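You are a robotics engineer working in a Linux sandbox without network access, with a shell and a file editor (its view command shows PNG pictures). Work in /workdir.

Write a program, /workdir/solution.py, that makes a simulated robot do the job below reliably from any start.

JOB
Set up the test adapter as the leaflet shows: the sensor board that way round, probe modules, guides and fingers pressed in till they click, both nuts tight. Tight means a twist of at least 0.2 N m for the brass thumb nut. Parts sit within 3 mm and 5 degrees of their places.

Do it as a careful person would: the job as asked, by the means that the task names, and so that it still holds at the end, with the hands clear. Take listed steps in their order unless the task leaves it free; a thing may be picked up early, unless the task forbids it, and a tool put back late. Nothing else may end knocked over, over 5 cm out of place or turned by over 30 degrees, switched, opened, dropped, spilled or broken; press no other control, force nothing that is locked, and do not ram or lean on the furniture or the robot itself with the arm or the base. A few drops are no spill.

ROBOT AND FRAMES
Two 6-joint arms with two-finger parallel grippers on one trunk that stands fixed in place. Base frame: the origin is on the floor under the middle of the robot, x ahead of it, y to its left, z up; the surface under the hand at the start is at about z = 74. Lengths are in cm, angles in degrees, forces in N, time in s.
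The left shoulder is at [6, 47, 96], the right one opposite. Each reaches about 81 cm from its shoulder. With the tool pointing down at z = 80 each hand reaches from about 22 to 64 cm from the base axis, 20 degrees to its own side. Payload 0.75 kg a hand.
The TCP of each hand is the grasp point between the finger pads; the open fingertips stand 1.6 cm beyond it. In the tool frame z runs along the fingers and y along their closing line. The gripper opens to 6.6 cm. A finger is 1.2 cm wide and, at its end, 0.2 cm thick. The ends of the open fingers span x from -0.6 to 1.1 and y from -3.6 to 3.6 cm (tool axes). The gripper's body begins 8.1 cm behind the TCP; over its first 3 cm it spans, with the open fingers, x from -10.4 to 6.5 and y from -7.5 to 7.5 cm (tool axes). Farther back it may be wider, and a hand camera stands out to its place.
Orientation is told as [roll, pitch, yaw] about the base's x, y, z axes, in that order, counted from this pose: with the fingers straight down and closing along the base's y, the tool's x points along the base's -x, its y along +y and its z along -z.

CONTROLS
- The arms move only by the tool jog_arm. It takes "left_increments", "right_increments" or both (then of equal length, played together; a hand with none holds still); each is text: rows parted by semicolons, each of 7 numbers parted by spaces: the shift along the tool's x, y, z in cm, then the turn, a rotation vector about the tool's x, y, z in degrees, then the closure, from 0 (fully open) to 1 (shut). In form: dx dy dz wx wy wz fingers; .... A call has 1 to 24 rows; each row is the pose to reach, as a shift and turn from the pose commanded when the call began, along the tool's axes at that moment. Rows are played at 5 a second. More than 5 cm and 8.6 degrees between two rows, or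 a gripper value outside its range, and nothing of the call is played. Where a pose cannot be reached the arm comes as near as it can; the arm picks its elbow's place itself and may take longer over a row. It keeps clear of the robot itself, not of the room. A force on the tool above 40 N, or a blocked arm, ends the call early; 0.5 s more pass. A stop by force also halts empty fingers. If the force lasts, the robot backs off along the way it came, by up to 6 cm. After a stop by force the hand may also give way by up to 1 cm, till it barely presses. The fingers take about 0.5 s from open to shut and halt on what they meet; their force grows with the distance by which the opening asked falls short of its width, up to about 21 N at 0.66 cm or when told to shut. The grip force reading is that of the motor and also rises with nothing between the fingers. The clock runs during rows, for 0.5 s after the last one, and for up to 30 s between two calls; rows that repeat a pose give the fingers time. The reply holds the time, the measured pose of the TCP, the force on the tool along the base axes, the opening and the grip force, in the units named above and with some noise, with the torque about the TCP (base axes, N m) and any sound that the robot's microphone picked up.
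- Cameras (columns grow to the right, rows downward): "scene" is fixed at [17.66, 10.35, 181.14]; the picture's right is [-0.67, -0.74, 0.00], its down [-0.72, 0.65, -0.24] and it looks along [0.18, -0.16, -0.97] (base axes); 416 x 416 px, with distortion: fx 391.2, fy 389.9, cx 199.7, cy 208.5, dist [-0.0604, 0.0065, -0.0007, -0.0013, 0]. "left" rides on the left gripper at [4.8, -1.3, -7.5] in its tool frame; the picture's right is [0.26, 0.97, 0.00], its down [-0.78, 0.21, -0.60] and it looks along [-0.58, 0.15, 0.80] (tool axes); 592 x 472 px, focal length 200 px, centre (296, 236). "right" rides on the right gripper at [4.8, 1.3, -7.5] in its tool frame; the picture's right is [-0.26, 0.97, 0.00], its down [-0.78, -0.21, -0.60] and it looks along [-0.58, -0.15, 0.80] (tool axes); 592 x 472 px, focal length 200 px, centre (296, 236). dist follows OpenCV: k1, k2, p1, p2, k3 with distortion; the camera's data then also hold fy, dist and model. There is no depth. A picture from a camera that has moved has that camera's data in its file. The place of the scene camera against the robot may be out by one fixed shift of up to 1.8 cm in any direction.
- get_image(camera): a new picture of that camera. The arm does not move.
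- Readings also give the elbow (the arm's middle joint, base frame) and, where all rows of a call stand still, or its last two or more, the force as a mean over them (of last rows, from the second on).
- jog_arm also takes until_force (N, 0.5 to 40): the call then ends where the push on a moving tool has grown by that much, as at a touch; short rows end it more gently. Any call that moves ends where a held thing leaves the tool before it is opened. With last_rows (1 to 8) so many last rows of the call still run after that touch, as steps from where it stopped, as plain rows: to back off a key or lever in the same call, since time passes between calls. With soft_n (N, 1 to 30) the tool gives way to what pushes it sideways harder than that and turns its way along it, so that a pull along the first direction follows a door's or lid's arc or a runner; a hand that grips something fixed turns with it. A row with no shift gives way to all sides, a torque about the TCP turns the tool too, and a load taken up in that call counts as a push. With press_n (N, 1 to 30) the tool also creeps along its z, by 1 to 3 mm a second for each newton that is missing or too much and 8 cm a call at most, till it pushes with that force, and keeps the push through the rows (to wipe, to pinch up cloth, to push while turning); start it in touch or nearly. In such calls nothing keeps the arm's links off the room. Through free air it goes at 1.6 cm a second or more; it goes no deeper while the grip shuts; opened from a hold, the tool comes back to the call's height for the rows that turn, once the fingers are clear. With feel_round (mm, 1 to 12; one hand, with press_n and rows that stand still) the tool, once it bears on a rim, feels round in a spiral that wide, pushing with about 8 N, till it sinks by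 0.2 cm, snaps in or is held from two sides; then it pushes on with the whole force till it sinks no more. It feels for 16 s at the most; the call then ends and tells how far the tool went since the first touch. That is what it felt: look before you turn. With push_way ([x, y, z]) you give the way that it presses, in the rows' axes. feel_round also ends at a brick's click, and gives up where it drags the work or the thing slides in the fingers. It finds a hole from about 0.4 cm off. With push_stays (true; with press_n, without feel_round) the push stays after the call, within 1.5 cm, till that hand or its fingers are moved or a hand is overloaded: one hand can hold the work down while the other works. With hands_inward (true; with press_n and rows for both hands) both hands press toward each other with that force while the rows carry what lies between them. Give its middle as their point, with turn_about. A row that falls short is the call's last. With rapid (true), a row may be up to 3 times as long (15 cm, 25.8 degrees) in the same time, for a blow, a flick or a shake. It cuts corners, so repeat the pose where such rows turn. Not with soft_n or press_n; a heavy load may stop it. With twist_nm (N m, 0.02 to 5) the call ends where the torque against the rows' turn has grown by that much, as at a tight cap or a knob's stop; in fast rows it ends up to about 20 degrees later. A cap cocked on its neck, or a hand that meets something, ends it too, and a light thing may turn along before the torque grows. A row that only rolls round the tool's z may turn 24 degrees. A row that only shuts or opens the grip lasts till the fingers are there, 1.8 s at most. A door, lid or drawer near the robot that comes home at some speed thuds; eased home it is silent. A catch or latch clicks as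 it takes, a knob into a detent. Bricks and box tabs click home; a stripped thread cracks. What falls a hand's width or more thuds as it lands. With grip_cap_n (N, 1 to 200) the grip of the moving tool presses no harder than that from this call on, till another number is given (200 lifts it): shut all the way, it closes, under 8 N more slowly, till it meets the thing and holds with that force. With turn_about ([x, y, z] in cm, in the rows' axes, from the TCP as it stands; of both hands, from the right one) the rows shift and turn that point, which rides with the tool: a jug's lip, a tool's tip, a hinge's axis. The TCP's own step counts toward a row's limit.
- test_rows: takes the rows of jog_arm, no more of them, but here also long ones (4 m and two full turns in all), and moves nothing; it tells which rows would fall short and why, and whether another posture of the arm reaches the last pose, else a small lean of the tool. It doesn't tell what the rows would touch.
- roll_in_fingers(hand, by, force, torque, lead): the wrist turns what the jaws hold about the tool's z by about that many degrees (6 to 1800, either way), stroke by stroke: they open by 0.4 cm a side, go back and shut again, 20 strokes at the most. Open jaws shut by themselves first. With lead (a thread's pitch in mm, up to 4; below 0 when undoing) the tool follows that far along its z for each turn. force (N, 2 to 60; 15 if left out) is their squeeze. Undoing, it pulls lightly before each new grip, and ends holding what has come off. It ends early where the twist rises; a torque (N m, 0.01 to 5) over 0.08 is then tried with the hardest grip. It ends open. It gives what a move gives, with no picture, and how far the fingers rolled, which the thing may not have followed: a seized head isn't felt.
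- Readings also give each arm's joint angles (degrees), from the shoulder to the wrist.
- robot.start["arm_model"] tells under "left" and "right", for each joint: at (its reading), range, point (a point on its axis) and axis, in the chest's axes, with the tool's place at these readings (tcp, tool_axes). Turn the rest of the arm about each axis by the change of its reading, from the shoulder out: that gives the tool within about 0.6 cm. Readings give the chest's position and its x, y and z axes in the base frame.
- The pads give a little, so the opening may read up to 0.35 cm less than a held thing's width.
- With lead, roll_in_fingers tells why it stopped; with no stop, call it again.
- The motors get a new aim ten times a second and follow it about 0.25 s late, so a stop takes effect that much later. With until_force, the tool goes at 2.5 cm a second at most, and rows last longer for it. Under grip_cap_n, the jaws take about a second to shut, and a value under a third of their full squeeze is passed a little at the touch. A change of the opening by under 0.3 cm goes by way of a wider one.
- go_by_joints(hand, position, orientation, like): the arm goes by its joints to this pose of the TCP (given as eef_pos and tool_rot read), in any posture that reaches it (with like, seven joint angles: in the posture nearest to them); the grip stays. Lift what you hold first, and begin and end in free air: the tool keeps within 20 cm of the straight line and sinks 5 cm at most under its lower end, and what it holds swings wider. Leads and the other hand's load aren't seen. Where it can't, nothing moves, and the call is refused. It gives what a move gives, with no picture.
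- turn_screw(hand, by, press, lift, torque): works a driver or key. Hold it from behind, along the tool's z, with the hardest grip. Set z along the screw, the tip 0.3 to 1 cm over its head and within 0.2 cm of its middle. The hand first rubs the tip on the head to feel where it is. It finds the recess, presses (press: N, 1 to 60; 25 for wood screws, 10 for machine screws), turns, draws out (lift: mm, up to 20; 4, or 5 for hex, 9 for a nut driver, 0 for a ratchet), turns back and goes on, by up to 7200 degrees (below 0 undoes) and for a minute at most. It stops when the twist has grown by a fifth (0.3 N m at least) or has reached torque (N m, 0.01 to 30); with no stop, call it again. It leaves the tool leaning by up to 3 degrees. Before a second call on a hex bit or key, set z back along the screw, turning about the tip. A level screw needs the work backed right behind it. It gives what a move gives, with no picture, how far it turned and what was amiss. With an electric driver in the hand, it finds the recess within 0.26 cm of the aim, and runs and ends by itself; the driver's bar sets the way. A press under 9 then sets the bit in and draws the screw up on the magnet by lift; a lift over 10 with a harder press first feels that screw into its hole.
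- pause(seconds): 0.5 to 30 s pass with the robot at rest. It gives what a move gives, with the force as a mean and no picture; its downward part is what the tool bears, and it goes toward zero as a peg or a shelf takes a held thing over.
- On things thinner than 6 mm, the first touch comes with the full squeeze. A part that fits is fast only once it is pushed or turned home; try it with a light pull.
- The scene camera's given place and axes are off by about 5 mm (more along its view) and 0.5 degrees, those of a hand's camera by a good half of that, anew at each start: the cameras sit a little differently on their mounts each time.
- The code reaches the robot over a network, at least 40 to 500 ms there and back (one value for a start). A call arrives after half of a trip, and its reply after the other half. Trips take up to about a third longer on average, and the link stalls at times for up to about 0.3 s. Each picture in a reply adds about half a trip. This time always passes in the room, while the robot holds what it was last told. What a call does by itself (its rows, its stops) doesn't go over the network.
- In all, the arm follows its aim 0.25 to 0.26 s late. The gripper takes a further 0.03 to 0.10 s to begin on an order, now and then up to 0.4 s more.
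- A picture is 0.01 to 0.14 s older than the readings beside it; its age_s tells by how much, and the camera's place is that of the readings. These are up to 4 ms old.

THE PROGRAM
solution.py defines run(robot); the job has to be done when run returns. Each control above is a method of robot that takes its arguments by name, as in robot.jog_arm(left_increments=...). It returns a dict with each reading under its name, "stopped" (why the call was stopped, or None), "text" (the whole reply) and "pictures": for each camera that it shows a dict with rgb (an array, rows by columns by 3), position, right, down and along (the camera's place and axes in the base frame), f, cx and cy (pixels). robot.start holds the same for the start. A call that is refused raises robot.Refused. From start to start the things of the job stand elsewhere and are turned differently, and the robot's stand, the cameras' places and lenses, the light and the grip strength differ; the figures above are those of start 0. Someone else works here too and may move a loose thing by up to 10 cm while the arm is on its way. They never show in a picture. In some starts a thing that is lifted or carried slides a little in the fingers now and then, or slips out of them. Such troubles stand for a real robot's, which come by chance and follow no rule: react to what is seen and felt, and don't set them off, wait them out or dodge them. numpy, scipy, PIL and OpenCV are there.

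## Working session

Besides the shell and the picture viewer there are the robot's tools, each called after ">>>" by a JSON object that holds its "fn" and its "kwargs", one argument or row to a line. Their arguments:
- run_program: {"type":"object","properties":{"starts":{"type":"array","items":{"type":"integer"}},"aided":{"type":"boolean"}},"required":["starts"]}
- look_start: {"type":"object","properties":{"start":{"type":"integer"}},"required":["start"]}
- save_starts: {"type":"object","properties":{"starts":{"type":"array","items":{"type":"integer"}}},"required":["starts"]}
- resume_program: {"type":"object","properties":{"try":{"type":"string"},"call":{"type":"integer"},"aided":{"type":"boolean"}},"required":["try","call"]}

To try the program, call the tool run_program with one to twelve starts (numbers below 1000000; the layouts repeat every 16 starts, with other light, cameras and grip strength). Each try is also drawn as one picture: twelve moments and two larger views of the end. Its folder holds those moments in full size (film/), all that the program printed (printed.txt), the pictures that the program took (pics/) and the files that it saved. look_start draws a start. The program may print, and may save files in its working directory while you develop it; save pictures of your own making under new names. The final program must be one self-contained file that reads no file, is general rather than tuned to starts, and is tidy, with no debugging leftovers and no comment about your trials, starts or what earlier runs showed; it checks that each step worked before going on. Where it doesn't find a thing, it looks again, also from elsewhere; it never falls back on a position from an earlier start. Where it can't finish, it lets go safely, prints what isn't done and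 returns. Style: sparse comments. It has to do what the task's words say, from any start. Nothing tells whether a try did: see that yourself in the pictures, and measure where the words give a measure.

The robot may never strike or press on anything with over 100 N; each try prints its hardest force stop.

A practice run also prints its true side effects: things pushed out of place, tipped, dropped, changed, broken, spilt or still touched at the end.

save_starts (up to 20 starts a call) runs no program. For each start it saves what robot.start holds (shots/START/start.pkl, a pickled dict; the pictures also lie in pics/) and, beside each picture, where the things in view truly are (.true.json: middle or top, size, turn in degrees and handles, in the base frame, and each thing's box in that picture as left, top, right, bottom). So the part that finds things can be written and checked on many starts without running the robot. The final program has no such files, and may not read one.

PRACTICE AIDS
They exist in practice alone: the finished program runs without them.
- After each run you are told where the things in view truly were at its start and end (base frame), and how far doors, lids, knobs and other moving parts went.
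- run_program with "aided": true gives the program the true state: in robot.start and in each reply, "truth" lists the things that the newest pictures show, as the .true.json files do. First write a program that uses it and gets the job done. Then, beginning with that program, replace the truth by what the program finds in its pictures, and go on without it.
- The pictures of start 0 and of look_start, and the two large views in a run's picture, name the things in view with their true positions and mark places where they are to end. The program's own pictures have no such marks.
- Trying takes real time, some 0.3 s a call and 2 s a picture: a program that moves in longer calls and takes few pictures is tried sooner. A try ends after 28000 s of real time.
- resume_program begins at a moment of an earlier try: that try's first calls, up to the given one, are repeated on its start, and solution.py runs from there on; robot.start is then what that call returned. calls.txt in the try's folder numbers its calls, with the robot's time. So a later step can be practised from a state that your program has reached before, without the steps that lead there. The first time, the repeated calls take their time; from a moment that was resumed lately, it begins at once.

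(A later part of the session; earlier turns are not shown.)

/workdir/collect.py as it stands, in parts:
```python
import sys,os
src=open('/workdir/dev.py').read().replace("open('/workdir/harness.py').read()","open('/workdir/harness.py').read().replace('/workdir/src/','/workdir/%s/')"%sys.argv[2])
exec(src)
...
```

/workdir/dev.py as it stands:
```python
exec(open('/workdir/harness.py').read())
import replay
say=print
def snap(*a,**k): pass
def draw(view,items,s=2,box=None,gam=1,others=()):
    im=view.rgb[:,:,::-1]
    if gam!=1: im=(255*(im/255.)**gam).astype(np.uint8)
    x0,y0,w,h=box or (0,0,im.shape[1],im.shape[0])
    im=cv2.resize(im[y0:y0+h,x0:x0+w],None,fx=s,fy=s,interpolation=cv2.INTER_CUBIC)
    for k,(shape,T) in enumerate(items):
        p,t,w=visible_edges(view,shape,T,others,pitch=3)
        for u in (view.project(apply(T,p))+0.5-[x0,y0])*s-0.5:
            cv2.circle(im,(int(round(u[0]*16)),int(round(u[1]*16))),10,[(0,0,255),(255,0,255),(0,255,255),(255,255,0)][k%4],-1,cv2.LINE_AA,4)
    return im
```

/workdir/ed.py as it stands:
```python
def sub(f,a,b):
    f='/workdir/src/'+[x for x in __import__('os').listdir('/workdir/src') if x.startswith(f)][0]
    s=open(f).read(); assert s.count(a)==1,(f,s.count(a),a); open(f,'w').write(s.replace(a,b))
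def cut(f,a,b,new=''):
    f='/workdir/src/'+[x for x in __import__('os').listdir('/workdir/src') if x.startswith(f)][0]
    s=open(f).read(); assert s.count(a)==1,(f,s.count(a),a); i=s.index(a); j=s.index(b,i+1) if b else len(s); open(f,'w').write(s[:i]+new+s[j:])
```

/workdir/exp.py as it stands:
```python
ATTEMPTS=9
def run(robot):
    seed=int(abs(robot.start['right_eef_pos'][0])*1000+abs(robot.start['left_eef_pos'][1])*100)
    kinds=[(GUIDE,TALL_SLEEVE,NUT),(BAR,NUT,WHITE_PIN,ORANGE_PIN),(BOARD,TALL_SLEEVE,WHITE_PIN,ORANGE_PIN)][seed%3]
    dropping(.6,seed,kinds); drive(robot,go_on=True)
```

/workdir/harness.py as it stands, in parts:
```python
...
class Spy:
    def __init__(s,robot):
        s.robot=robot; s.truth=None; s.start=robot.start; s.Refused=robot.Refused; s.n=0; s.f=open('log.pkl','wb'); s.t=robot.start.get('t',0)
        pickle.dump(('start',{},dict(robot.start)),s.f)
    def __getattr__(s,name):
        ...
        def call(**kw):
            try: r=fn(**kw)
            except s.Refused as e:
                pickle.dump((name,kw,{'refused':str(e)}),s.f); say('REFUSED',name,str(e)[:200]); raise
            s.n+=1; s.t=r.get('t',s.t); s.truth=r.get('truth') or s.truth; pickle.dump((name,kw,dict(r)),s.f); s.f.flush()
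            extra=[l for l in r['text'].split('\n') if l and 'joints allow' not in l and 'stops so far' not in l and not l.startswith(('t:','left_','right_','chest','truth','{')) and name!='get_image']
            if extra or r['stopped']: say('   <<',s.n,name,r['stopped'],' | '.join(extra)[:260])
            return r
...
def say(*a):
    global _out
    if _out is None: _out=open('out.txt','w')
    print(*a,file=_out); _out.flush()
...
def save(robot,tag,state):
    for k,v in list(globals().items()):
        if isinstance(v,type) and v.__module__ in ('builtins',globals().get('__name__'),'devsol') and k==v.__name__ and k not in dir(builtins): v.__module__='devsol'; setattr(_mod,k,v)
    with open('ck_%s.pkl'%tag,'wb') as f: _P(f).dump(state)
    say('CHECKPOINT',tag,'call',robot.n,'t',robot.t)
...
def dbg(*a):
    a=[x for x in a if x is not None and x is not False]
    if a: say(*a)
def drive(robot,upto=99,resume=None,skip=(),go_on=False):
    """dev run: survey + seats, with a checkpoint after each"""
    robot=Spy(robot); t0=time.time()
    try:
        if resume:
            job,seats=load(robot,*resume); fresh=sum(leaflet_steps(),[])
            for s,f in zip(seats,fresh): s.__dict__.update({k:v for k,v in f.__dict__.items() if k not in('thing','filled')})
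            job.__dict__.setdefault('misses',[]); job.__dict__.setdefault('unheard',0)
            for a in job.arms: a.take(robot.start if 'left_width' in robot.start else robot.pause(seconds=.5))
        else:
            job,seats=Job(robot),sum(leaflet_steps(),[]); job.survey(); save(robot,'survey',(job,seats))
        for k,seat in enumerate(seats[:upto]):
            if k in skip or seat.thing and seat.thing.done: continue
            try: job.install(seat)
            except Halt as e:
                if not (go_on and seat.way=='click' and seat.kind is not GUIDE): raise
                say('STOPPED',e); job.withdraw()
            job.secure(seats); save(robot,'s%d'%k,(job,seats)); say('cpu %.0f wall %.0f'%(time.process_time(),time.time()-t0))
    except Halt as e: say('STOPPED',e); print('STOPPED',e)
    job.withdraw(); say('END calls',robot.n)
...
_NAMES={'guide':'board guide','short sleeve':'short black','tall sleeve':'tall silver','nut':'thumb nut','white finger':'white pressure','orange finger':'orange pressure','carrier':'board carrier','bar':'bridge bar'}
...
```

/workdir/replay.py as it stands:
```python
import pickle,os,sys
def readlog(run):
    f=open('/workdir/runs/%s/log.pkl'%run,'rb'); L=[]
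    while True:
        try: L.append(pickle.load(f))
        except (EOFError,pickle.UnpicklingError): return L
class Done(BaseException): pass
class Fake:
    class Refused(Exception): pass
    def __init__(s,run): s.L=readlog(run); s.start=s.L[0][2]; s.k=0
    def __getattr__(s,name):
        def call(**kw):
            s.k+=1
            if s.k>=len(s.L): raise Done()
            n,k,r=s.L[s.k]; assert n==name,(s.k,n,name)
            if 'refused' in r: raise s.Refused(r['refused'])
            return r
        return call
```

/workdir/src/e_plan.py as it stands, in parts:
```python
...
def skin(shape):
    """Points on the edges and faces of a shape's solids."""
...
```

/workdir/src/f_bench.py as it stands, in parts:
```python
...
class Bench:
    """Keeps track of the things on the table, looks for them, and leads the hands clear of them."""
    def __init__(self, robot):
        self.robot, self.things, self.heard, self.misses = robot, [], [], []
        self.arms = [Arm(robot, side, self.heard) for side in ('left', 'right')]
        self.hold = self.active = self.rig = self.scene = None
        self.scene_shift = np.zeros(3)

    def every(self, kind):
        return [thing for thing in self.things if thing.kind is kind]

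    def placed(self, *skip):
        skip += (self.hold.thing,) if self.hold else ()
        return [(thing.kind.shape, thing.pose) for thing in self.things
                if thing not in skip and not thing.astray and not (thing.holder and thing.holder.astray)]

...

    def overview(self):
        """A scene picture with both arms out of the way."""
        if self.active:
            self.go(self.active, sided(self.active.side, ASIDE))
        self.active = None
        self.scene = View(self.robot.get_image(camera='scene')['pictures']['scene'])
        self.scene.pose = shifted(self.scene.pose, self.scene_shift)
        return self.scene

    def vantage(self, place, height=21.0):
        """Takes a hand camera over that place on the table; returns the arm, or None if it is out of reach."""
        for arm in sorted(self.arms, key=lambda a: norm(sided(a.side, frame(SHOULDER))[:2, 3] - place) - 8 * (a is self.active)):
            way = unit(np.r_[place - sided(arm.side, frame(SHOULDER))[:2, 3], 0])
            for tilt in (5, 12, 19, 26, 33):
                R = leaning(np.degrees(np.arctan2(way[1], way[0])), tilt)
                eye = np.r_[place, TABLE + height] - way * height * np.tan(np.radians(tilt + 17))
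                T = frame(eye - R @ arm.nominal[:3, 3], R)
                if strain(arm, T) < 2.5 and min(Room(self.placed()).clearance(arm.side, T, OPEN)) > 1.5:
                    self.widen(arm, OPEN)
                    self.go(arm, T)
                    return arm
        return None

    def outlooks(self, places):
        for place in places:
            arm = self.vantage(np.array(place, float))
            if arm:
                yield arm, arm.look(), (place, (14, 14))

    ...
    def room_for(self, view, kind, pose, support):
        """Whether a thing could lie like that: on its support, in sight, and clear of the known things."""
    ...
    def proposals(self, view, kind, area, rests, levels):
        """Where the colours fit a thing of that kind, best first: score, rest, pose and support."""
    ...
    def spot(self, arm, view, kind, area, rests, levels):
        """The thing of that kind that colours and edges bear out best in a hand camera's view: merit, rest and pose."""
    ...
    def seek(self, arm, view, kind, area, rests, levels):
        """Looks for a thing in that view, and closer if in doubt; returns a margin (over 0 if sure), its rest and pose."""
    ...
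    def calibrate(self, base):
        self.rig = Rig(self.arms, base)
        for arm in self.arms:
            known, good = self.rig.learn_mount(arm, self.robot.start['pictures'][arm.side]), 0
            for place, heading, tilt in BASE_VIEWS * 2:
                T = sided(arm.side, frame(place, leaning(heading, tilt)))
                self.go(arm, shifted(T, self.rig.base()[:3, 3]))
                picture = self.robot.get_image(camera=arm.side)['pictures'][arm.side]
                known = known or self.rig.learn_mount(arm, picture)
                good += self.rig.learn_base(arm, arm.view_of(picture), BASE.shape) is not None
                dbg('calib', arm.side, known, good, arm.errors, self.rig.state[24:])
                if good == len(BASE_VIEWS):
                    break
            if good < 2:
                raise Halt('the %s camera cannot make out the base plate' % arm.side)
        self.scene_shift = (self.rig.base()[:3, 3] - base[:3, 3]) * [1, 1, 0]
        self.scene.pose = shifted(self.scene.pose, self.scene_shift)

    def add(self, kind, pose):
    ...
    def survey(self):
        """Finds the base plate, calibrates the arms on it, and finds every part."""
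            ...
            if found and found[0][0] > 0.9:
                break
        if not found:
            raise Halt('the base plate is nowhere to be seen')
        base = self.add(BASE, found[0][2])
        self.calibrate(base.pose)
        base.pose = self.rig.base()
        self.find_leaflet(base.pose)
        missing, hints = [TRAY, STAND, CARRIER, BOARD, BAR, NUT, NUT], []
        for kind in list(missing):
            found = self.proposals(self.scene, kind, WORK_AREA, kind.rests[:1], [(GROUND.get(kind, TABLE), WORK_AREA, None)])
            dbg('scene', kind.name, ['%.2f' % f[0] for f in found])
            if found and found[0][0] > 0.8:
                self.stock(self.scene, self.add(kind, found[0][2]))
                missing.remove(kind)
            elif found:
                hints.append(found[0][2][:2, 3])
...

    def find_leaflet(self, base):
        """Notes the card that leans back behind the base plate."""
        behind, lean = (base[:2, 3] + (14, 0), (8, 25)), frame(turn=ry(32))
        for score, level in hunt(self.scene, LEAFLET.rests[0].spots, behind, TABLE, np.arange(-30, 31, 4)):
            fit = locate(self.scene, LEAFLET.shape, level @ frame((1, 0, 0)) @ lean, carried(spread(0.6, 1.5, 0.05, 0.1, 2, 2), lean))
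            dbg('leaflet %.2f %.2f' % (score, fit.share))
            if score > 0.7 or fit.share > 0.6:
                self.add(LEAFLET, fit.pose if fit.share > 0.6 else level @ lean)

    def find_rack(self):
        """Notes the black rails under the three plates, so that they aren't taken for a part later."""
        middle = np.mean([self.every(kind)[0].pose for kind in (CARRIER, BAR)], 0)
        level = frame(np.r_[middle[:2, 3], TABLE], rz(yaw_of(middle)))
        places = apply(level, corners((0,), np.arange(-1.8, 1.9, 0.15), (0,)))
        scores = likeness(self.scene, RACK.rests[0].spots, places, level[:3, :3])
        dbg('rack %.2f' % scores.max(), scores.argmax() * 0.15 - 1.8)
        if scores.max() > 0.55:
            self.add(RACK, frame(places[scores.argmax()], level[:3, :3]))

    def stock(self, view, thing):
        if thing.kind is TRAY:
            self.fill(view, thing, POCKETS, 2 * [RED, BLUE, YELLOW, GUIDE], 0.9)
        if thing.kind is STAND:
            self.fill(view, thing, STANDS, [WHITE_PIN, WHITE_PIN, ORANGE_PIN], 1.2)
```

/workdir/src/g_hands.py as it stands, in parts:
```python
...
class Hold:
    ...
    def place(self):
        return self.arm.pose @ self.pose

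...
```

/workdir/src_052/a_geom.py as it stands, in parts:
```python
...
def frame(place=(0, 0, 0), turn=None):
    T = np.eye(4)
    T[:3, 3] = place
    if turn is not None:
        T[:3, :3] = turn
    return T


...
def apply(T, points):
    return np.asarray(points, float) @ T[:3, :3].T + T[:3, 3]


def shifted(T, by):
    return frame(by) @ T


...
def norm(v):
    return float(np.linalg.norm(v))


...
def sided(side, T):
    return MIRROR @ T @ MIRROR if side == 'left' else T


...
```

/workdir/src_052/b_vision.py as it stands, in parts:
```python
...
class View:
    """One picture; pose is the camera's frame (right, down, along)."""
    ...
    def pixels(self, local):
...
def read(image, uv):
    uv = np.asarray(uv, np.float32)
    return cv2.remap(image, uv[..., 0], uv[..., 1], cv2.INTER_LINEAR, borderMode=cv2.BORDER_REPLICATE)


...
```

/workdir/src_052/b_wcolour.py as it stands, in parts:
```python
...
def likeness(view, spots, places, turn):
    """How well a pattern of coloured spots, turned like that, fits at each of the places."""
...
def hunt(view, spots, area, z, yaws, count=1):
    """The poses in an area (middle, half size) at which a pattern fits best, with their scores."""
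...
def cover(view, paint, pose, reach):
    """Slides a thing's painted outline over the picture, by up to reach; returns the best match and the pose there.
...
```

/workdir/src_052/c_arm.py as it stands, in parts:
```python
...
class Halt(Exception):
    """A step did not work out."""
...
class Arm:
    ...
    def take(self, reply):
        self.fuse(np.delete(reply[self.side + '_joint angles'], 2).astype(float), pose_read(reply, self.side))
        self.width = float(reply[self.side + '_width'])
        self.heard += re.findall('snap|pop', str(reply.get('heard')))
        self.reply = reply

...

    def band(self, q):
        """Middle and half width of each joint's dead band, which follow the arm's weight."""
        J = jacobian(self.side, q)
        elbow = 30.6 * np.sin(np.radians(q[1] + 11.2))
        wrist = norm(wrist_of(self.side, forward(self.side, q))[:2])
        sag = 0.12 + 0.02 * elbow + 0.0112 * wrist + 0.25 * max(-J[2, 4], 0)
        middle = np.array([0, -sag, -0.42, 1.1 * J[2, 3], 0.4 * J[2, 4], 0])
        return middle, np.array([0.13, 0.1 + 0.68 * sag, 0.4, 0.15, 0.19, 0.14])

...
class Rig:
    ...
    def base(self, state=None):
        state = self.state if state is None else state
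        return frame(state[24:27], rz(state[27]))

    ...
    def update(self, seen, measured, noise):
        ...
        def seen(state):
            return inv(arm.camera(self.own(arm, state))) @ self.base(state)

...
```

```bash
cd /workdir && cp -r src src_054 && cat ed.py && grep -n "overview\|scene_shift" src/*.py && cat > e19.py <<'E'
exec(open('ed.py').read())
cut('f','    def overview(self):','    def vantage(','''    def overview(self):
        """A scene picture; where a dark arm may hide the table, the picture from the start shines through."""
        picture = self.robot.get_image(camera='scene')['pictures']['scene']
        view, before = View(picture), View(self.robot.start['pictures']['scene'])
        hidden = sum(arm.silhouette(view) for arm in self.arms)[..., None] > 0
        self.scene = View(dict(picture, rgb=np.maximum(view.rgb, before.rgb * hidden)))
        return self.scene

''')
sub('f','''        self.scene_shift = np.zeros(3)
''','')
sub('f','''        self.scene_shift = (self.rig.base()[:3, 3] - base[:3, 3]) * [1, 1, 0]
        self.scene.pose = shifted(self.scene.pose, self.scene_shift)
''','''        self.scene.pose = shifted(self.scene.pose, (self.rig.base() - base)[:3, 3] * [1, 1, 0])
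''')
cut('f','        missing, hints = [TRAY, STAND','    def find_leaflet(','''        self.gather([TRAY, STAND, CARRIER, BOARD, BAR])
        self.gather(2 * [NUT, SHORT_SLEEVE, TALL_SLEEVE])
        dbg(snap('scene', self.scene, self.placed()))

    def glimpse(self, missing):
        """Takes from a steep scene picture what it shows beyond doubt; returns places to look for the rest."""
        hints = []
        for kind in dict.fromkeys(missing):
            if kind in (SHORT_SLEEVE, TALL_SLEEVE):
                hints += [pose[:2, 3] for _, pose in hunt(self.scene, kind.rests[0].spots + ALONE, WORK_AREA, TABLE, [0], 2)]
                continue
            found = self.proposals(self.scene, kind, WORK_AREA, kind.rests[:1], [(GROUND.get(kind, TABLE), WORK_AREA, None)])
            dbg('scene', kind.name, ['%.2f' % f[0] for f in found])
            for score, _, pose, _ in found[:missing.count(kind)]:
                if score > 0.8 and self.scene.pose[2, 2] < -0.9 and self.room_for(self.scene, kind, pose, None):
                    self.stock(self.scene, self.add(kind, pose))
                    missing.remove(kind)
                else:
                    hints.append(pose[:2, 3])
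        dbg('hints', hints)
        return hints

    def gather(self, missing):
        """Finds a thing of each of these kinds, upright and in its first place."""
        places = self.glimpse(missing) + list(SWEEP) + list(np.add(SWEEP, (4, 7)))
        for arm, view, area in self.outlooks(
                place for place in places if missing and min(norm(thing.pose[:2, 3] - place) for thing in self.things) > 1.5):
            kinds = list(dict.fromkeys(missing))
            while kinds:
                searches = {kind: (arm, view, kind, area, kind.rests[:1], [(GROUND.get(kind, TABLE), area, None)]) for kind in kinds}
                merits = {kind: self.spot(*search)[0] for kind, search in searches.items()}
                best = max(merits, key=merits.get)
                margin, _, pose = self.seek(*searches[best])
                if margin > 0:
                    self.stock(view, self.add(best, pose))
                    missing.remove(best)
                kinds = [kind for kind in kinds if merits[kind] > 1.15 and kind in missing and (margin > 0 or kind is not best)]
        if missing:
            raise Halt('not found: ' + ', '.join(kind.name for kind in missing))

''')
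sub('f','def find_rack(self):','def find_rack(self, view):')
sub('f','scores = likeness(self.scene, RACK','scores = likeness(view, RACK')
sub('f','''    def stock(self, view, thing):
''','''    def stock(self, view, thing):
        """Notes what comes with a thing that was found in this view."""
        if thing.kind in (CARRIER, BAR) and self.every(CARRIER) and self.every(BAR):
            self.find_rack(view)
''')
sub('c','''    def band(self, q):''','''    def silhouette(self, view):
        """The pixels of another camera's view that this arm may cover."""
        shoulder, mask = sided(self.side, frame(SHOULDER))[:3, 3], np.zeros_like(view.free)
        hand = apply(self.pose, [(0, 0, -HAND), (-9, 0, -11), (2, 0, -8), (0, 0, -3)])
        chain = np.vstack([shoulder - 15 * UP, shoulder, self.reply[self.side + '_elbow'], hand])
        for point in apply(inv(view.pose), np.linspace(chain[:-1], chain[1:], 8).reshape(-1, 3)):
            if point[2] > 10:
                cv2.circle(mask, tuple(int(v) for v in view.pixels(point)), int(11 * view.focal[0] / point[2]), 1, -1)
        return mask

    def band(self, q):''')
E
python3 e19.py && cat > t62.py <<'E'
exec(open('dev.py').read())
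ims=[]
for run in ('054_start60','050_start31','039_start1','053_start50'):
    L=replay.readlog(run)
    k=next(i for i,x in enumerate(L) if x[0]=='get_image' and x[1]['camera']=='scene')
    class R:
        start=L[0][2]
        def get_image(camera): return L[k][2]
    b=Bench(R)
    for a in b.arms: a.take(L[k-1][2])
    v=b.overview(); m=sum(a.silhouette(v) for a in b.arms)>0
    im=L[k][2]['pictures']['scene']['rgb'][:,:,:3].copy(); im[m,0]=np.minimum(im[m,0].astype(int)+60,255)
    ims.append(np.vstack([im,v.rgb])[:,:,::-1])
cv2.imwrite('v/a.png',np.hstack(ims))
E
python3 t62.py
```

```text
def sub(f,a,b):
    f='/workdir/src/'+[x for x in __import__('os').listdir('/workdir/src') if x.startswith(f)][0]
    s=open(f).read(); assert s.count(a)==1,(f,s.count(a),a); open(f,'w').write(s.replace(a,b))
def cut(f,a,b,new=''):
    f='/workdir/src/'+[x for x in __import__('os').listdir('/workdir/src') if x.startswith(f)][0]
    s=open(f).read(); assert s.count(a)==1,(f,s.count(a),a); i=s.index(a); j=s.index(b,i+1) if b else len(s); open(f,'w').write(s[:i]+new+s[j:])
src/f_bench.py:30:        self.scene_shift = np.zeros(3)
src/f_bench.py:83:    def overview(self):
src/f_bench.py:89:        self.scene.pose = shifted(self.scene.pose, self.scene_shift)
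src/f_bench.py:257:        self.scene_shift = (self.rig.base()[:3, 3] - base[:3, 3]) * [1, 1, 0]
src/f_bench.py:258:        self.scene.pose = shifted(self.scene.pose, self.scene_shift)
src/f_bench.py:279:            found = self.proposals(self.overview(), BASE, WORK_AREA, BASE.rests, [(TABLE, WORK_AREA, None)])
```

View /workdir/v/a.png

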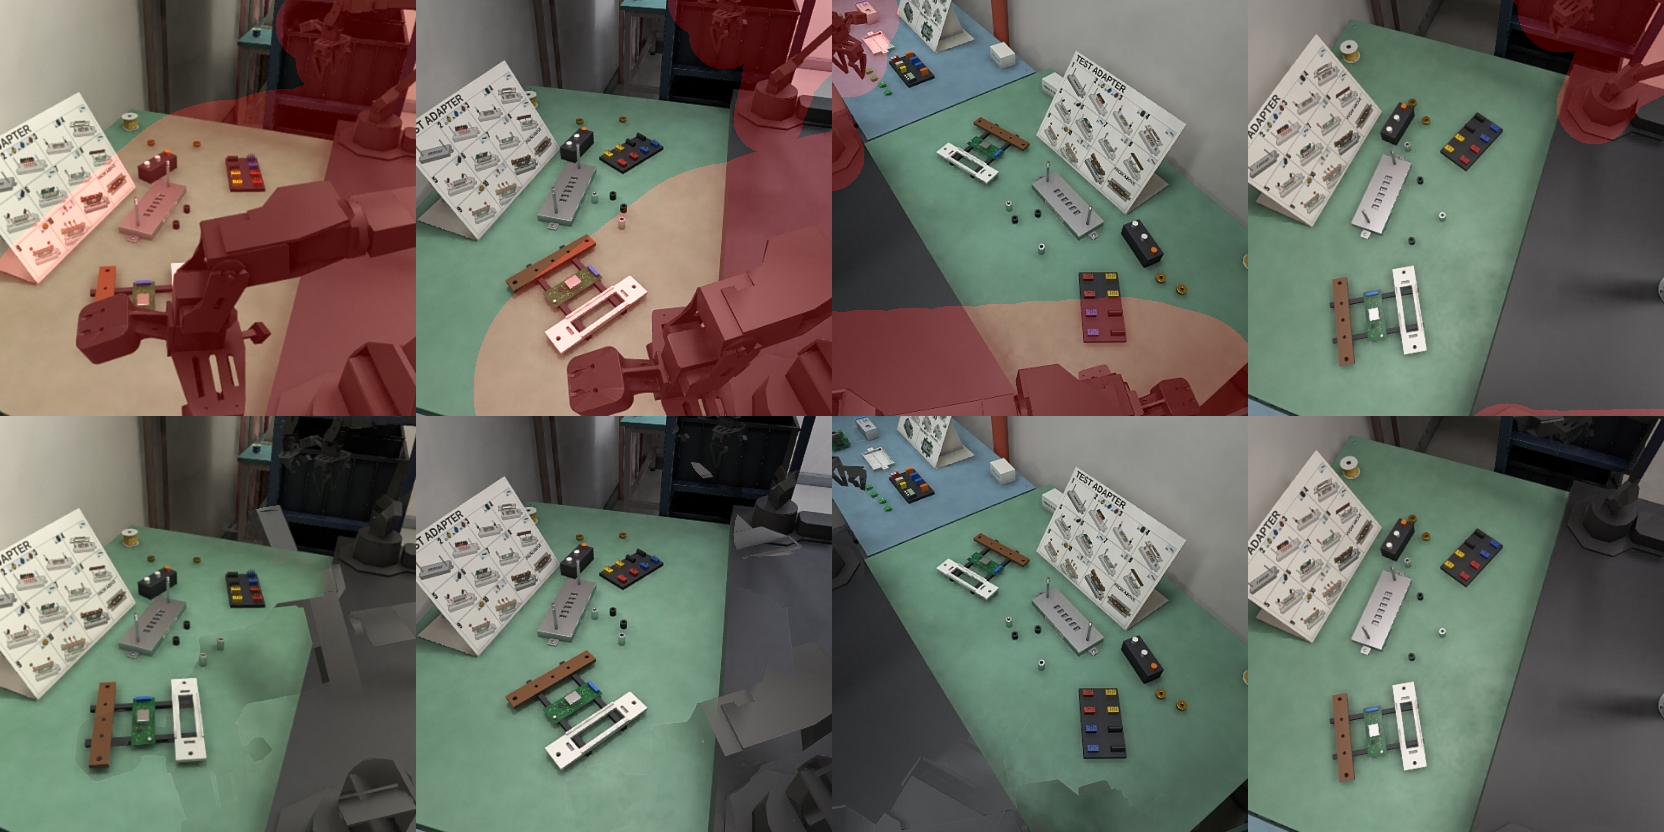

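```bash
cd /workdir && sed -i 's/int(11 \* view.focal\[0\]/int(9.5 * view.focal[0]/' src/c_arm.py && cat >> harness.py <<'E'
def audit(robot,job):
    T={}
    for t in (robot.start.get('truth') or []): T[t['name'],tuple(t['centre'])]=t
    for t in getattr(robot,'seen',{}).values(): T[t['name'],tuple(t['centre'])]=t
    out=[]
    for th in job.things:
        c=[np.array(t['centre']) for t in T.values() if _NAMES.get(th.kind.name,th.kind.name) in t['name']]
        if c: out.append('%s %.1f'%(th.kind.name[:5],min(norm((p-apply(th.pose,skin(th.kind.shape).mean(0)*[0,0,1]))[:2]) for p in c)))
    say('AUDIT',len(job.things),', '.join(out))
E
python3 - <<'E'
s=open('/workdir/harness.py').read()
s=s.replace("s.truth=r.get('truth') or s.truth;","s.truth=r.get('truth') or s.truth; s.seen.update({(t['name'],tuple(t['centre'])):t for t in r.get('truth') or []});")
s=s.replace("s.robot=robot; s.truth=None;","s.robot=robot; s.truth=None; s.seen={};")
s=s.replace("job.survey(); save(robot,'survey',(job,seats))","job.survey(); audit(robot,job); save(robot,'survey',(job,seats))")
open('/workdir/harness.py','w').write(s)
E
printf 'def run(robot): drive(robot,upto=0)\n' > exp.py; cp solution_dev.py solution.py; cat solution.py
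```

```text
for _n in ('harness','exp'): exec(compile(open('/workdir/%s.py'%_n).read(),'/workdir/%s.py'%_n,'exec'))
```

>>> {"fn": "run_program", "kwargs": {
  "starts": [60,202,203,218,219,225,233,235,247,254],
  "aided": true
}}

```text
start 60: the program ran to its end; ended at 179 s after 71 calls; force stops 0; side effects: none; picture: runs/058_start60/film.png
truly, at the start (base frame, cm): white board carrier middle [38.4, 23.4, 75.8], turned -65.0 degrees; green sensor board middle [46.4, 27.2, 76.0], turned -65.0 degrees; brown bridge bar middle [53.6, 30.5, 75.7], turned -65.0 degrees; short black sleeve middle [50.5, -7.0, 74.9], turned -94.0 degrees; tall silver sleeve middle [41.5, 5.5, 75.5], turned -73.0 degrees; short black sleeve middle [50.5, 0.3, 74.9], turned -66.0 degrees; tall silver sleeve middle [39.4, -1.7, 75.5], turned -80.0 degrees; red probe module middle [35.7, -24.6, 76.1], turned -68.0 degrees; blue probe module middle [39.3, -33.5, 76.1], turned -68.0 degrees; yellow probe module middle [41.1, -22.5, 76.1], turned -68.0 degrees; yellow probe module middle [42.9, -26.9, 76.1], turned -68.0 degrees; red probe module middle [37.5, -29.1, 76.1], turned -68.0 degrees; blue probe module middle [41.1, -38.0, 76.1], turned -68.0 degrees; black board guide middle [44.7, -31.4, 75.7], turned -68.0 degrees; brass thumb nut middle [75.7, -38.4, 74.7], turned -122.0 degrees; black board guide middle [46.4, -35.8, 75.7], turned -68.0 degrees
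truly, at the end (base frame, cm): white board carrier middle [38.4, 23.4, 75.8], turned -65.0 degrees; green sensor board middle [46.4, 27.2, 76.0], turned -65.0 degrees; brown bridge bar middle [53.6, 30.5, 75.7], turned -65.0 degrees; short black sleeve middle [50.5, -7.0, 74.9], turned -94.0 degrees; tall silver sleeve middle [41.5, 5.5, 75.5], turned -73.0 degrees; short black sleeve middle [50.5, 0.3, 74.9], turned -66.0 degrees; red probe module middle [35.7, -24.6, 76.1], turned -68.0 degrees; blue probe module middle [39.3, -33.5, 76.1], turned -68.0 degrees; yellow probe module middle [41.1, -22.5, 76.1], turned -68.0 degrees; yellow probe module middle [42.9, -26.9, 76.1], turned -68.0 degrees; red probe module middle [37.5, -29.1, 76.1], turned -68.0 degrees; blue probe module middle [41.1, -38.0, 76.1], turned -68.0 degrees; black board guide middle [44.7, -31.4, 75.7], turned -68.0 degrees; brass thumb nut middle [75.7, -38.4, 74.7], turned -122.0 degrees; black board guide middle [46.4, -35.8, 75.7], turned -68.0 degrees; brass thumb nut middle [61.0, -42.9, 74.7], turned -95.0 degrees

start 202: the program ran to its end; ended at 251 s after 108 calls; force stops 0; side effects: none; picture: runs/058_start202/film.png
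truly, at the start (base frame, cm): white board carrier middle [39.8, 25.3, 75.8], turned -84.0 degrees; green sensor board middle [48.6, 26.2, 76.0], turned -84.0 degrees; brown bridge bar middle [56.4, 27.0, 75.7], turned -84.0 degrees; short black sleeve middle [53.6, 11.4, 74.9], turned -74.0 degrees; tall silver sleeve middle [46.6, 8.5, 75.5], turned -115.0 degrees; short black sleeve middle [54.2, -18.9, 74.9], turned -79.0 degrees; tall silver sleeve middle [51.4, -1.8, 75.5], turned -90.0 degrees; red probe module middle [37.3, -28.1, 76.1], turned -59.0 degrees; blue probe module middle [42.1, -36.4, 76.1], turned -59.0 degrees; yellow probe module middle [42.3, -25.2, 76.1], turned -59.0 degrees; yellow probe module middle [44.7, -29.3, 76.1], turned -59.0 degrees; red probe module middle [39.7, -32.3, 76.1], turned -59.0 degrees; blue probe module middle [44.6, -40.5, 76.1], turned -59.0 degrees; black board guide middle [47.1, -33.4, 75.7], turned -59.0 degrees; brass thumb nut middle [75.1, -31.2, 74.7], turned -112.0 degrees; black board guide middle [49.6, -37.6, 75.7], turned -59.0 degrees
truly, at the end (base frame, cm): white board carrier middle [39.8, 25.3, 75.8], turned -84.0 degrees; green sensor board middle [48.6, 26.2, 76.0], turned -84.0 degrees; brown bridge bar middle [56.4, 27.0, 75.7], turned -84.0 degrees; short black sleeve middle [53.6, 11.4, 74.9], turned -74.0 degrees; tall silver sleeve middle [46.6, 8.5, 75.5], turned -115.0 degrees; short black sleeve middle [54.2, -18.9, 74.9], turned -79.0 degrees; tall silver sleeve middle [51.4, -1.8, 75.5], turned -90.0 degrees; red probe module middle [37.3, -28.1, 76.1], turned -59.0 degrees; blue probe module middle [42.1, -36.4, 76.1], turned -59.0 degrees; yellow probe module middle [42.3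, -25.2, 76.1], turned -59.0 degrees; yellow probe module middle [44.7, -29.3, 76.1], turned -59.0 degrees; red probe module middle [39.7, -32.3, 76.1], turned -59.0 degrees; blue probe module middle [44.6, -40.5, 76.1], turned -59.0 degrees; black board guide middle [47.1, -33.4, 75.7], turned -59.0 degrees; brass thumb nut middle [75.1, -31.2, 74.7], turned -112.0 degrees; black board guide middle [49.6, -37.6, 75.7], turned -59.0 degrees

start 203: the program ran to its end; ended at 107 s after 48 calls; force stops 0; side effects: none; picture: runs/058_start203/film.png
truly, at the start (base frame, cm): white board carrier middle [36.2, 29.0, 75.8], turned -109.0 degrees; green sensor board middle [44.6, 26.1, 76.0], turned -109.0 degrees; brown bridge bar middle [52.0, 23.6, 75.7], turned -109.0 degrees; short black sleeve middle [47.1, -0.1, 74.9], turned -64.0 degrees; tall silver sleeve middle [49.7, 7.3, 75.5], turned -88.0 degrees; short black sleeve middle [47.8, -12.5, 74.9], turned -126.0 degrees; tall silver sleeve middle [42.3, -14.1, 75.5], turned -114.0 degrees; red probe module middle [43.9, -28.4, 76.1], turned -75.0 degrees; blue probe module middle [46.5, -37.6, 76.1], turned -75.0 degrees; yellow probe module middle [49.5, -26.8, 76.1], turned -75.0 degrees; yellow probe module middle [50.8, -31.4, 76.1], turned -75.0 degrees; red probe module middle [45.2, -33.0, 76.1], turned -75.0 degrees; blue probe module middle [47.7, -42.2, 76.1], turned -75.0 degrees; black board guide middle [52.1, -36.1, 75.7], turned -75.0 degrees; brass thumb nut middle [69.5, -37.9, 74.7], turned -86.0 degrees; black board guide middle [53.3, -40.7, 75.7], turned -75.0 degrees
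truly, at the end (base frame, cm): white board carrier middle [36.2, 29.0, 75.8], turned -109.0 degrees; green sensor board middle [44.6, 26.1, 76.0], turned -109.0 degrees; brown bridge bar middle [52.0, 23.6, 75.7], turned -109.0 degrees; short black sleeve middle [47.1, -0.1, 74.9], turned -64.0 degrees; tall silver sleeve middle [49.7, 7.3, 75.5], turned -88.0 degrees; short black sleeve middle [47.8, -12.5, 74.9], turned -126.0 degrees; tall silver sleeve middle [42.3, -14.1, 75.5], turned -114.0 degrees; red probe module middle [43.9, -28.4, 76.1], turned -75.0 degrees; blue probe module middle [46.5, -37.6, 76.1], turned -75.0 degrees; yellow probe module middle [49.5, -26.8, 76.1], turned -75.0 degrees; yellow probe module middle [50.8, -31.4, 76.1], turned -75.0 degrees; red probe module middle [45.2, -33.0, 76.1], turned -75.0 degrees; blue probe module middle [47.7, -42.2, 76.1], turned -75.0 degrees; black board guide middle [52.1, -36.1, 75.7], turned -75.0 degrees; brass thumb nut middle [69.5, -37.9, 74.7], turned -86.0 degrees; black board guide middle [53.3, -40.7, 75.7], turned -75.0 degrees

start 218: the program ran to its end; ended at 138 s after 56 calls; force stops 0; side effects: none; picture: runs/058_start218/film.png
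truly, at the start (base frame, cm): white board carrier middle [39.8, 25.3, 75.8], turned -84.0 degrees; green sensor board middle [48.6, 26.2, 76.0], turned -84.0 degrees; brown bridge bar middle [56.4, 27.0, 75.7], turned -84.0 degrees; short black sleeve middle [53.6, 11.4, 74.9], turned -74.0 degrees; tall silver sleeve middle [46.6, 8.5, 75.5], turned -115.0 degrees; short black sleeve middle [54.2, -18.9, 74.9], turned -79.0 degrees; tall silver sleeve middle [51.4, -1.8, 75.5], turned -90.0 degrees; red probe module middle [37.3, -28.1, 76.1], turned -59.0 degrees; blue probe module middle [42.1, -36.4, 76.1], turned -59.0 degrees; yellow probe module middle [42.3, -25.2, 76.1], turned -59.0 degrees; yellow probe module middle [44.7, -29.3, 76.1], turned -59.0 degrees; red probe module middle [39.7, -32.2, 76.1], turned -59.0 degrees; blue probe module middle [44.6, -40.5, 76.1], turned -59.0 degrees; black board guide middle [47.1, -33.4, 75.7], turned -59.0 degrees; brass thumb nut middle [75.1, -31.2, 74.7], turned -112.0 degrees; black board guide middle [49.6, -37.6, 75.7], turned -59.0 degrees
truly, at the end (base frame, cm): white board carrier middle [39.8, 25.3, 75.8], turned -84.0 degrees; green sensor board middle [48.6, 26.2, 76.0], turned -84.0 degrees; brown bridge bar middle [56.4, 27.0, 75.7], turned -84.0 degrees; short black sleeve middle [53.6, 11.4, 74.9], turned -74.0 degrees; tall silver sleeve middle [46.6, 8.5, 75.5], turned -115.0 degrees; short black sleeve middle [54.2, -18.9, 74.9], turned -79.0 degrees; tall silver sleeve middle [51.4, -1.8, 75.5], turned -90.0 degrees; red probe module middle [37.3, -28.1, 76.1], turned -59.0 degrees; blue probe module middle [42.1, -36.4, 76.1], turned -59.0 degrees; yellow probe module middle [42.3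, -25.2, 76.1], turned -59.0 degrees; yellow probe module middle [44.7, -29.3, 76.1], turned -59.0 degrees; red probe module middle [39.7, -32.2, 76.1], turned -59.0 degrees; blue probe module middle [44.6, -40.5, 76.1], turned -59.0 degrees; black board guide middle [47.1, -33.4, 75.7], turned -59.0 degrees; brass thumb nut middle [75.1, -31.2, 74.7], turned -112.0 degrees; black board guide middle [49.6, -37.6, 75.7], turned -59.0 degrees

start 219: the program ran to its end; ended at 119 s after 53 calls; force stops 0; side effects: none; picture: runs/058_start219/film.png
truly, at the start (base frame, cm): white board carrier middle [36.2, 29.0, 75.8], turned -109.0 degrees; green sensor board middle [44.6, 26.1, 76.0], turned -109.0 degrees; brown bridge bar middle [52.0, 23.6, 75.7], turned -109.0 degrees; short black sleeve middle [47.1, -0.1, 74.9], turned -64.0 degrees; tall silver sleeve middle [49.7, 7.3, 75.5], turned -88.0 degrees; short black sleeve middle [47.8, -12.5, 74.9], turned -126.0 degrees; tall silver sleeve middle [42.3, -14.1, 75.5], turned -114.0 degrees; red probe module middle [43.9, -28.4, 76.1], turned -75.0 degrees; blue probe module middle [46.5, -37.6, 76.1], turned -75.0 degrees; yellow probe module middle [49.5, -26.8, 76.1], turned -75.0 degrees; yellow probe module middle [50.8, -31.4, 76.1], turned -75.0 degrees; red probe module middle [45.2, -33.0, 76.1], turned -75.0 degrees; blue probe module middle [47.7, -42.2, 76.1], turned -75.0 degrees; black board guide middle [52.1, -36.1, 75.7], turned -75.0 degrees; brass thumb nut middle [69.5, -37.9, 74.7], turned -86.0 degrees; black board guide middle [53.3, -40.7, 75.7], turned -75.0 degrees
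truly, at the end (base frame, cm): white board carrier middle [36.2, 29.0, 75.8], turned -109.0 degrees; green sensor board middle [44.6, 26.1, 76.0], turned -109.0 degrees; brown bridge bar middle [52.0, 23.6, 75.7], turned -109.0 degrees; short black sleeve middle [47.1, -0.1, 74.9], turned -64.0 degrees; tall silver sleeve middle [49.7, 7.3, 75.5], turned -88.0 degrees; tall silver sleeve middle [42.3, -14.1, 75.5], turned -114.0 degrees; red probe module middle [43.9, -28.4, 76.1], turned -75.0 degrees; blue probe module middle [46.5, -37.6, 76.1], turned -75.0 degrees; yellow probe module middle [49.5, -26.8, 76.1], turned -75.0 degrees; yellow probe module middle [50.8, -31.4, 76.1], turned -75.0 degrees; red probe module middle [45.2, -33.0, 76.1], turned -75.0 degrees; blue probe module middle [47.7, -42.2, 76.1], turned -75.0 degrees; black board guide middle [52.1, -36.1, 75.7], turned -75.0 degrees; brass thumb nut middle [69.5, -37.9, 74.7], turned -86.0 degrees; black board guide middle [53.3, -40.7, 75.7], turned -75.0 degrees; brass thumb nut middle [71.1, -43.0, 74.7], turned -54.0 degrees

start 225: the program ran to its end; ended at 108 s after 50 calls; force stops 0; side effects: none; picture: runs/058_start225/film.png
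truly, at the start (base frame, cm): white board carrier middle [42.4, 26.4, 75.8], turned -72.0 degrees; green sensor board middle [50.8, 29.2, 76.0], turned -72.0 degrees; brown bridge bar middle [58.3, 31.7, 75.7], turned -72.0 degrees; short black sleeve middle [43.1, -0.3, 74.9], turned -94.0 degrees; tall silver sleeve middle [44.1, 4.3, 75.5], turned -103.0 degrees; short black sleeve middle [49.7, -2.2, 74.9], turned -84.0 degrees; tall silver sleeve middle [43.5, -12.8, 75.5], turned -51.0 degrees; red probe module middle [48.3, -26.5, 76.1], turned -124.0 degrees; blue probe module middle [42.9, -34.4, 76.1], turned -124.0 degrees; yellow probe module middle [53.1, -29.7, 76.1], turned -124.0 degrees; yellow probe module middle [50.4, -33.7, 76.1], turned -124.0 degrees; red probe module middle [45.6, -30.4, 76.1], turned -124.0 degrees; blue probe module middle [40.2, -38.3, 76.1], turned -124.0 degrees; black board guide middle [47.7, -37.7, 75.7], turned -124.0 degrees; brass thumb nut middle [64.0, -37.1, 74.7], turned -87.0 degrees; black board guide middle [45.0, -41.6, 75.7], turned -124.0 degrees
truly, at the end (base frame, cm): white board carrier middle [42.4, 26.4, 75.8], turned -72.0 degrees; green sensor board middle [50.8, 29.2, 76.0], turned -72.0 degrees; brown bridge bar middle [58.3, 31.7, 75.7], turned -72.0 degrees; short black sleeve middle [43.1, -0.3, 74.9], turned -94.0 degrees; tall silver sleeve middle [44.1, 4.3, 75.5], turned -103.0 degrees; short black sleeve middle [49.7, -2.2, 74.9], turned -84.0 degrees; tall silver sleeve middle [43.5, -12.8, 75.5], turned -51.0 degrees; red probe module middle [48.3, -26.5, 76.1], turned -124.0 degrees; blue probe module middle [42.9, -34.4, 76.1], turned -124.0 degrees; yellow probe module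 middle [53.1, -29.7, 76.1], turned -124.0 degrees; yellow probe module middle [50.4, -33.7, 76.1], turned -124.0 degrees; red probe module middle [45.6, -30.4, 76.1], turned -124.0 degrees; blue probe module middle [40.2, -38.3, 76.1], turned -124.0 degrees; black board guide middle [47.7, -37.7, 75.7], turned -124.0 degrees; brass thumb nut middle [64.0, -37.1, 74.7], turned -87.0 degrees; black board guide middle [45.0, -41.6, 75.7], turned -124.0 degrees

start 233: the program ran to its end; ended at 250 s after 109 calls; force stops 0; side effects: none; picture: runs/058_start233/film.png
truly, at the start (base frame, cm): white board carrier middle [49.2, 18.5, 75.8], turned -74.0 degrees; green sensor board middle [57.7, 20.8, 76.0], turned -74.0 degrees; brown bridge bar middle [65.3, 22.9, 75.7], turned -74.0 degrees; short black sleeve middle [45.5, -11.3, 74.9], turned -73.0 degrees; tall silver sleeve middle [51.2, 2.8, 75.5], turned -90.0 degrees; short black sleeve middle [46.0, 3.4, 74.9], turned -55.0 degrees; tall silver sleeve middle [56.6, -21.1, 75.5], turned -76.0 degrees; red probe module middle [42.8, -20.1, 76.1], turned -124.0 degrees; blue probe module middle [37.4, -28.0, 76.1], turned -124.0 degrees; yellow probe module middle [47.6, -23.4, 76.1], turned -124.0 degrees; yellow probe module middle [44.9, -27.4, 76.1], turned -124.0 degrees; red probe module middle [40.1, -24.1, 76.1], turned -124.0 degrees; blue probe module middle [34.7, -32.0, 76.1], turned -124.0 degrees; black board guide middle [42.2, -31.3, 75.7], turned -124.0 degrees; brass thumb nut middle [56.7, -30.8, 74.7], turned -78.0 degrees; black board guide middle [39.5, -35.3, 75.7], turned -124.0 degrees
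truly, at the end (base frame, cm): white board carrier middle [49.2, 18.5, 75.8], turned -74.0 degrees; green sensor board middle [57.7, 20.8, 76.0], turned -74.0 degrees; brown bridge bar middle [65.3, 22.9, 75.7], turned -74.0 degrees; short black sleeve middle [45.5, -11.3, 74.9], turned -73.0 degrees; tall silver sleeve middle [51.2, 2.8, 75.5], turned -90.0 degrees; short black sleeve middle [46.0, 3.4, 74.9], turned -55.0 degrees; tall silver sleeve middle [56.6, -21.1, 75.5], turned -76.0 degrees; red probe module middle [42.8, -20.1, 76.1], turned -124.0 degrees; blue probe module middle [37.4, -28.0, 76.1], turned -124.0 degrees; yellow probe module middle [47.6, -23.4, 76.1], turned -124.0 degrees; yellow probe module middle [44.9, -27.4, 76.1], turned -124.0 degrees; red probe module middle [40.1, -24.1, 76.1], turned -124.0 degrees; blue probe module middle [34.7, -32.0, 76.1], turned -124.0 degrees; black board guide middle [42.2, -31.3, 75.7], turned -124.0 degrees; brass thumb nut middle [56.7, -30.8, 74.7], turned -78.0 degrees; black board guide middle [39.5, -35.3, 75.7], turned -124.0 degrees

start 235: the program ran to its end; ended at 124 s after 58 calls; force stops 0; side effects: none; picture: runs/058_start235/film.png
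truly, at the start (base frame, cm): white board carrier middle [36.2, 28.9, 75.8], turned -109.0 degrees; green sensor board middle [44.6, 26.1, 76.0], turned -109.0 degrees; brown bridge bar middle [52.1, 23.6, 75.7], turned -109.0 degrees; short black sleeve middle [47.1, -0.1, 74.9], turned -64.0 degrees; tall silver sleeve middle [49.7, 7.3, 75.5], turned -88.0 degrees; short black sleeve middle [47.8, -12.5, 74.9], turned -126.0 degrees; tall silver sleeve middle [42.3, -14.1, 75.5], turned -114.0 degrees; red probe module middle [43.9, -28.4, 76.1], turned -75.0 degrees; blue probe module middle [46.5, -37.6, 76.1], turned -75.0 degrees; yellow probe module middle [49.5, -26.8, 76.1], turned -75.0 degrees; yellow probe module middle [50.8, -31.5, 76.1], turned -75.0 degrees; red probe module middle [45.2, -33.0, 76.1], turned -75.0 degrees; blue probe module middle [47.7, -42.2, 76.1], turned -75.0 degrees; black board guide middle [52.1, -36.1, 75.7], turned -75.0 degrees; brass thumb nut middle [69.5, -37.9, 74.7], turned -86.0 degrees; black board guide middle [53.3, -40.7, 75.7], turned -75.0 degrees
truly, at the end (base frame, cm): white board carrier middle [36.2, 28.9, 75.8], turned -109.0 degrees; green sensor board middle [44.6, 26.1, 76.0], turned -109.0 degrees; brown bridge bar middle [52.1, 23.6, 75.7], turned -109.0 degrees; short black sleeve middle [47.1, -0.1, 74.9], turned -64.0 degrees; tall silver sleeve middle [49.7, 7.3, 75.5], turned -88.0 degrees; short black sleeve middle [47.8, -12.5, 74.9], turned -126.0 degrees; tall silver sleeve middle [42.3, -14.1, 75.5], turned -114.0 degrees; red probe module middle [43.9, -28.4, 76.1], turned -75.0 degrees; blue probe module middle [46.5, -37.6, 76.1], turned -75.0 degrees; yellow probe module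 middle [49.5, -26.8, 76.1], turned -75.0 degrees; yellow probe module middle [50.8, -31.5, 76.1], turned -75.0 degrees; red probe module middle [45.2, -33.0, 76.1], turned -75.0 degrees; blue probe module middle [47.7, -42.2, 76.1], turned -75.0 degrees; black board guide middle [52.1, -36.1, 75.7], turned -75.0 degrees; brass thumb nut middle [69.5, -37.9, 74.7], turned -86.0 degrees; black board guide middle [53.3, -40.7, 75.7], turned -75.0 degrees

start 247: the program ran to its end; ended at 112 s after 52 calls; force stops 0; side effects: none; picture: runs/058_start247/film.png
truly, at the start (base frame, cm): white board carrier middle [59.2, 24.3, 75.8], turned -57.0 degrees; green sensor board middle [66.6, 29.1, 76.0], turned -57.0 degrees; brown bridge bar middle [73.2, 33.5, 75.7], turned -57.0 degrees; short black sleeve middle [49.4, -11.5, 74.9], turned -115.0 degrees; tall silver sleeve middle [42.0, -9.0, 75.5], turned -129.0 degrees; short black sleeve middle [49.2, 5.7, 74.9], turned -91.0 degrees; tall silver sleeve middle [48.4, -18.0, 75.5], turned -55.0 degrees; red probe module middle [46.9, -23.5, 76.1], turned -127.0 degrees; blue probe module middle [41.2, -31.2, 76.1], turned -127.0 degrees; yellow probe module middle [51.6, -26.9, 76.1], turned -127.0 degrees; yellow probe module middle [48.7, -30.8, 76.1], turned -127.0 degrees; red probe module middle [44.1, -27.3, 76.1], turned -127.0 degrees; blue probe module middle [38.3, -35.0, 76.1], turned -127.0 degrees; black board guide middle [45.8, -34.6, 75.7], turned -127.0 degrees; brass thumb nut middle [58.8, -27.4, 74.7], turned -125.0 degrees; black board guide middle [43.0, -38.5, 75.7], turned -127.0 degrees
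truly, at the end (base frame, cm): white board carrier middle [59.2, 24.3, 75.8], turned -57.0 degrees; green sensor board middle [66.6, 29.1, 76.0], turned -57.0 degrees; brown bridge bar middle [73.2, 33.5, 75.7], turned -57.0 degrees; short black sleeve middle [49.4, -11.5, 74.9], turned -115.0 degrees; tall silver sleeve middle [42.0, -9.0, 75.5], turned -129.0 degrees; short black sleeve middle [49.2, 5.7, 74.9], turned -91.0 degrees; tall silver sleeve middle [48.4, -18.0, 75.5], turned -55.0 degrees; red probe module middle [46.9, -23.5, 76.1], turned -127.0 degrees; blue probe module middle [41.2, -31.2, 76.1], turned -127.0 degrees; yellow probe module middle [51.6, -26.9, 76.1], turned -127.0 degrees; yellow probe module middle [48.7, -30.8, 76.1], turned -127.0 degrees; red probe module middle [44.1, -27.3, 76.1], turned -127.0 degrees; blue probe module middle [38.3, -35.0, 76.1], turned -127.0 degrees; black board guide middle [45.8, -34.6, 75.7], turned -127.0 degrees; brass thumb nut middle [58.8, -27.4, 74.7], turned -125.0 degrees; black board guide middle [43.0, -38.5, 75.7], turned -127.0 degrees

start 254: the program ran to its end; ended at 109 s after 45 calls; force stops 0; side effects: none; picture: runs/058_start254/film.png
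truly, at the start (base frame, cm): white board carrier middle [42.8, 18.9, 75.8], turned -66.0 degrees; green sensor board middle [50.9, 22.4, 76.0], turned -66.0 degrees; brown bridge bar middle [58.1, 25.6, 75.7], turned -66.0 degrees; short black sleeve middle [44.1, -1.3, 74.9], turned -95.0 degrees; tall silver sleeve middle [42.6, -5.0, 75.5], turned -103.0 degrees; short black sleeve middle [49.2, -13.0, 74.9], turned -84.0 degrees; tall silver sleeve middle [47.2, -18.5, 75.5], turned -58.0 degrees; red probe module middle [36.0, -28.7, 76.1], turned -58.0 degrees; blue probe module middle [41.1, -36.8, 76.1], turned -58.0 degrees; yellow probe module middle [40.9, -25.6, 76.1], turned -58.0 degrees; yellow probe module middle [43.4, -29.6, 76.1], turned -58.0 degrees; red probe module middle [38.5, -32.7, 76.1], turned -58.0 degrees; blue probe module middle [43.6, -40.9, 76.1], turned -58.0 degrees; black board guide middle [46.0, -33.7, 75.7], turned -58.0 degrees; brass thumb nut middle [63.3, -38.0, 74.7], turned -109.0 degrees; black board guide middle [48.5, -37.8, 75.7], turned -58.0 degrees
truly, at the end (base frame, cm): white board carrier middle [42.8, 18.9, 75.8], turned -66.0 degrees; green sensor board middle [50.9, 22.4, 76.0], turned -66.0 degrees; brown bridge bar middle [58.1, 25.6, 75.7], turned -66.0 degrees; short black sleeve middle [44.1, -1.3, 74.9], turned -95.0 degrees; tall silver sleeve middle [42.6, -5.0, 75.5], turned -103.0 degrees; short black sleeve middle [49.2, -13.0, 74.9], turned -84.0 degrees; tall silver sleeve middle [47.2, -18.5, 75.5], turned -58.0 degrees; red probe module middle [36.0, -28.7, 76.1], turned -58.0 degrees; blue probe module middle [41.1, -36.8, 76.1], turned -58.0 degrees; yellow probe module middle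 [40.9, -25.6, 76.1], turned -58.0 degrees; yellow probe module middle [43.4, -29.6, 76.1], turned -58.0 degrees; red probe module middle [38.5, -32.7, 76.1], turned -58.0 degrees; blue probe module middle [43.6, -40.9, 76.1], turned -58.0 degrees; black board guide middle [46.0, -33.7, 75.7], turned -58.0 degrees; brass thumb nut middle [63.3, -38.0, 74.7], turned -109.0 degrees; black board guide middle [48.5, -37.8, 75.7], turned -58.0 degrees
```

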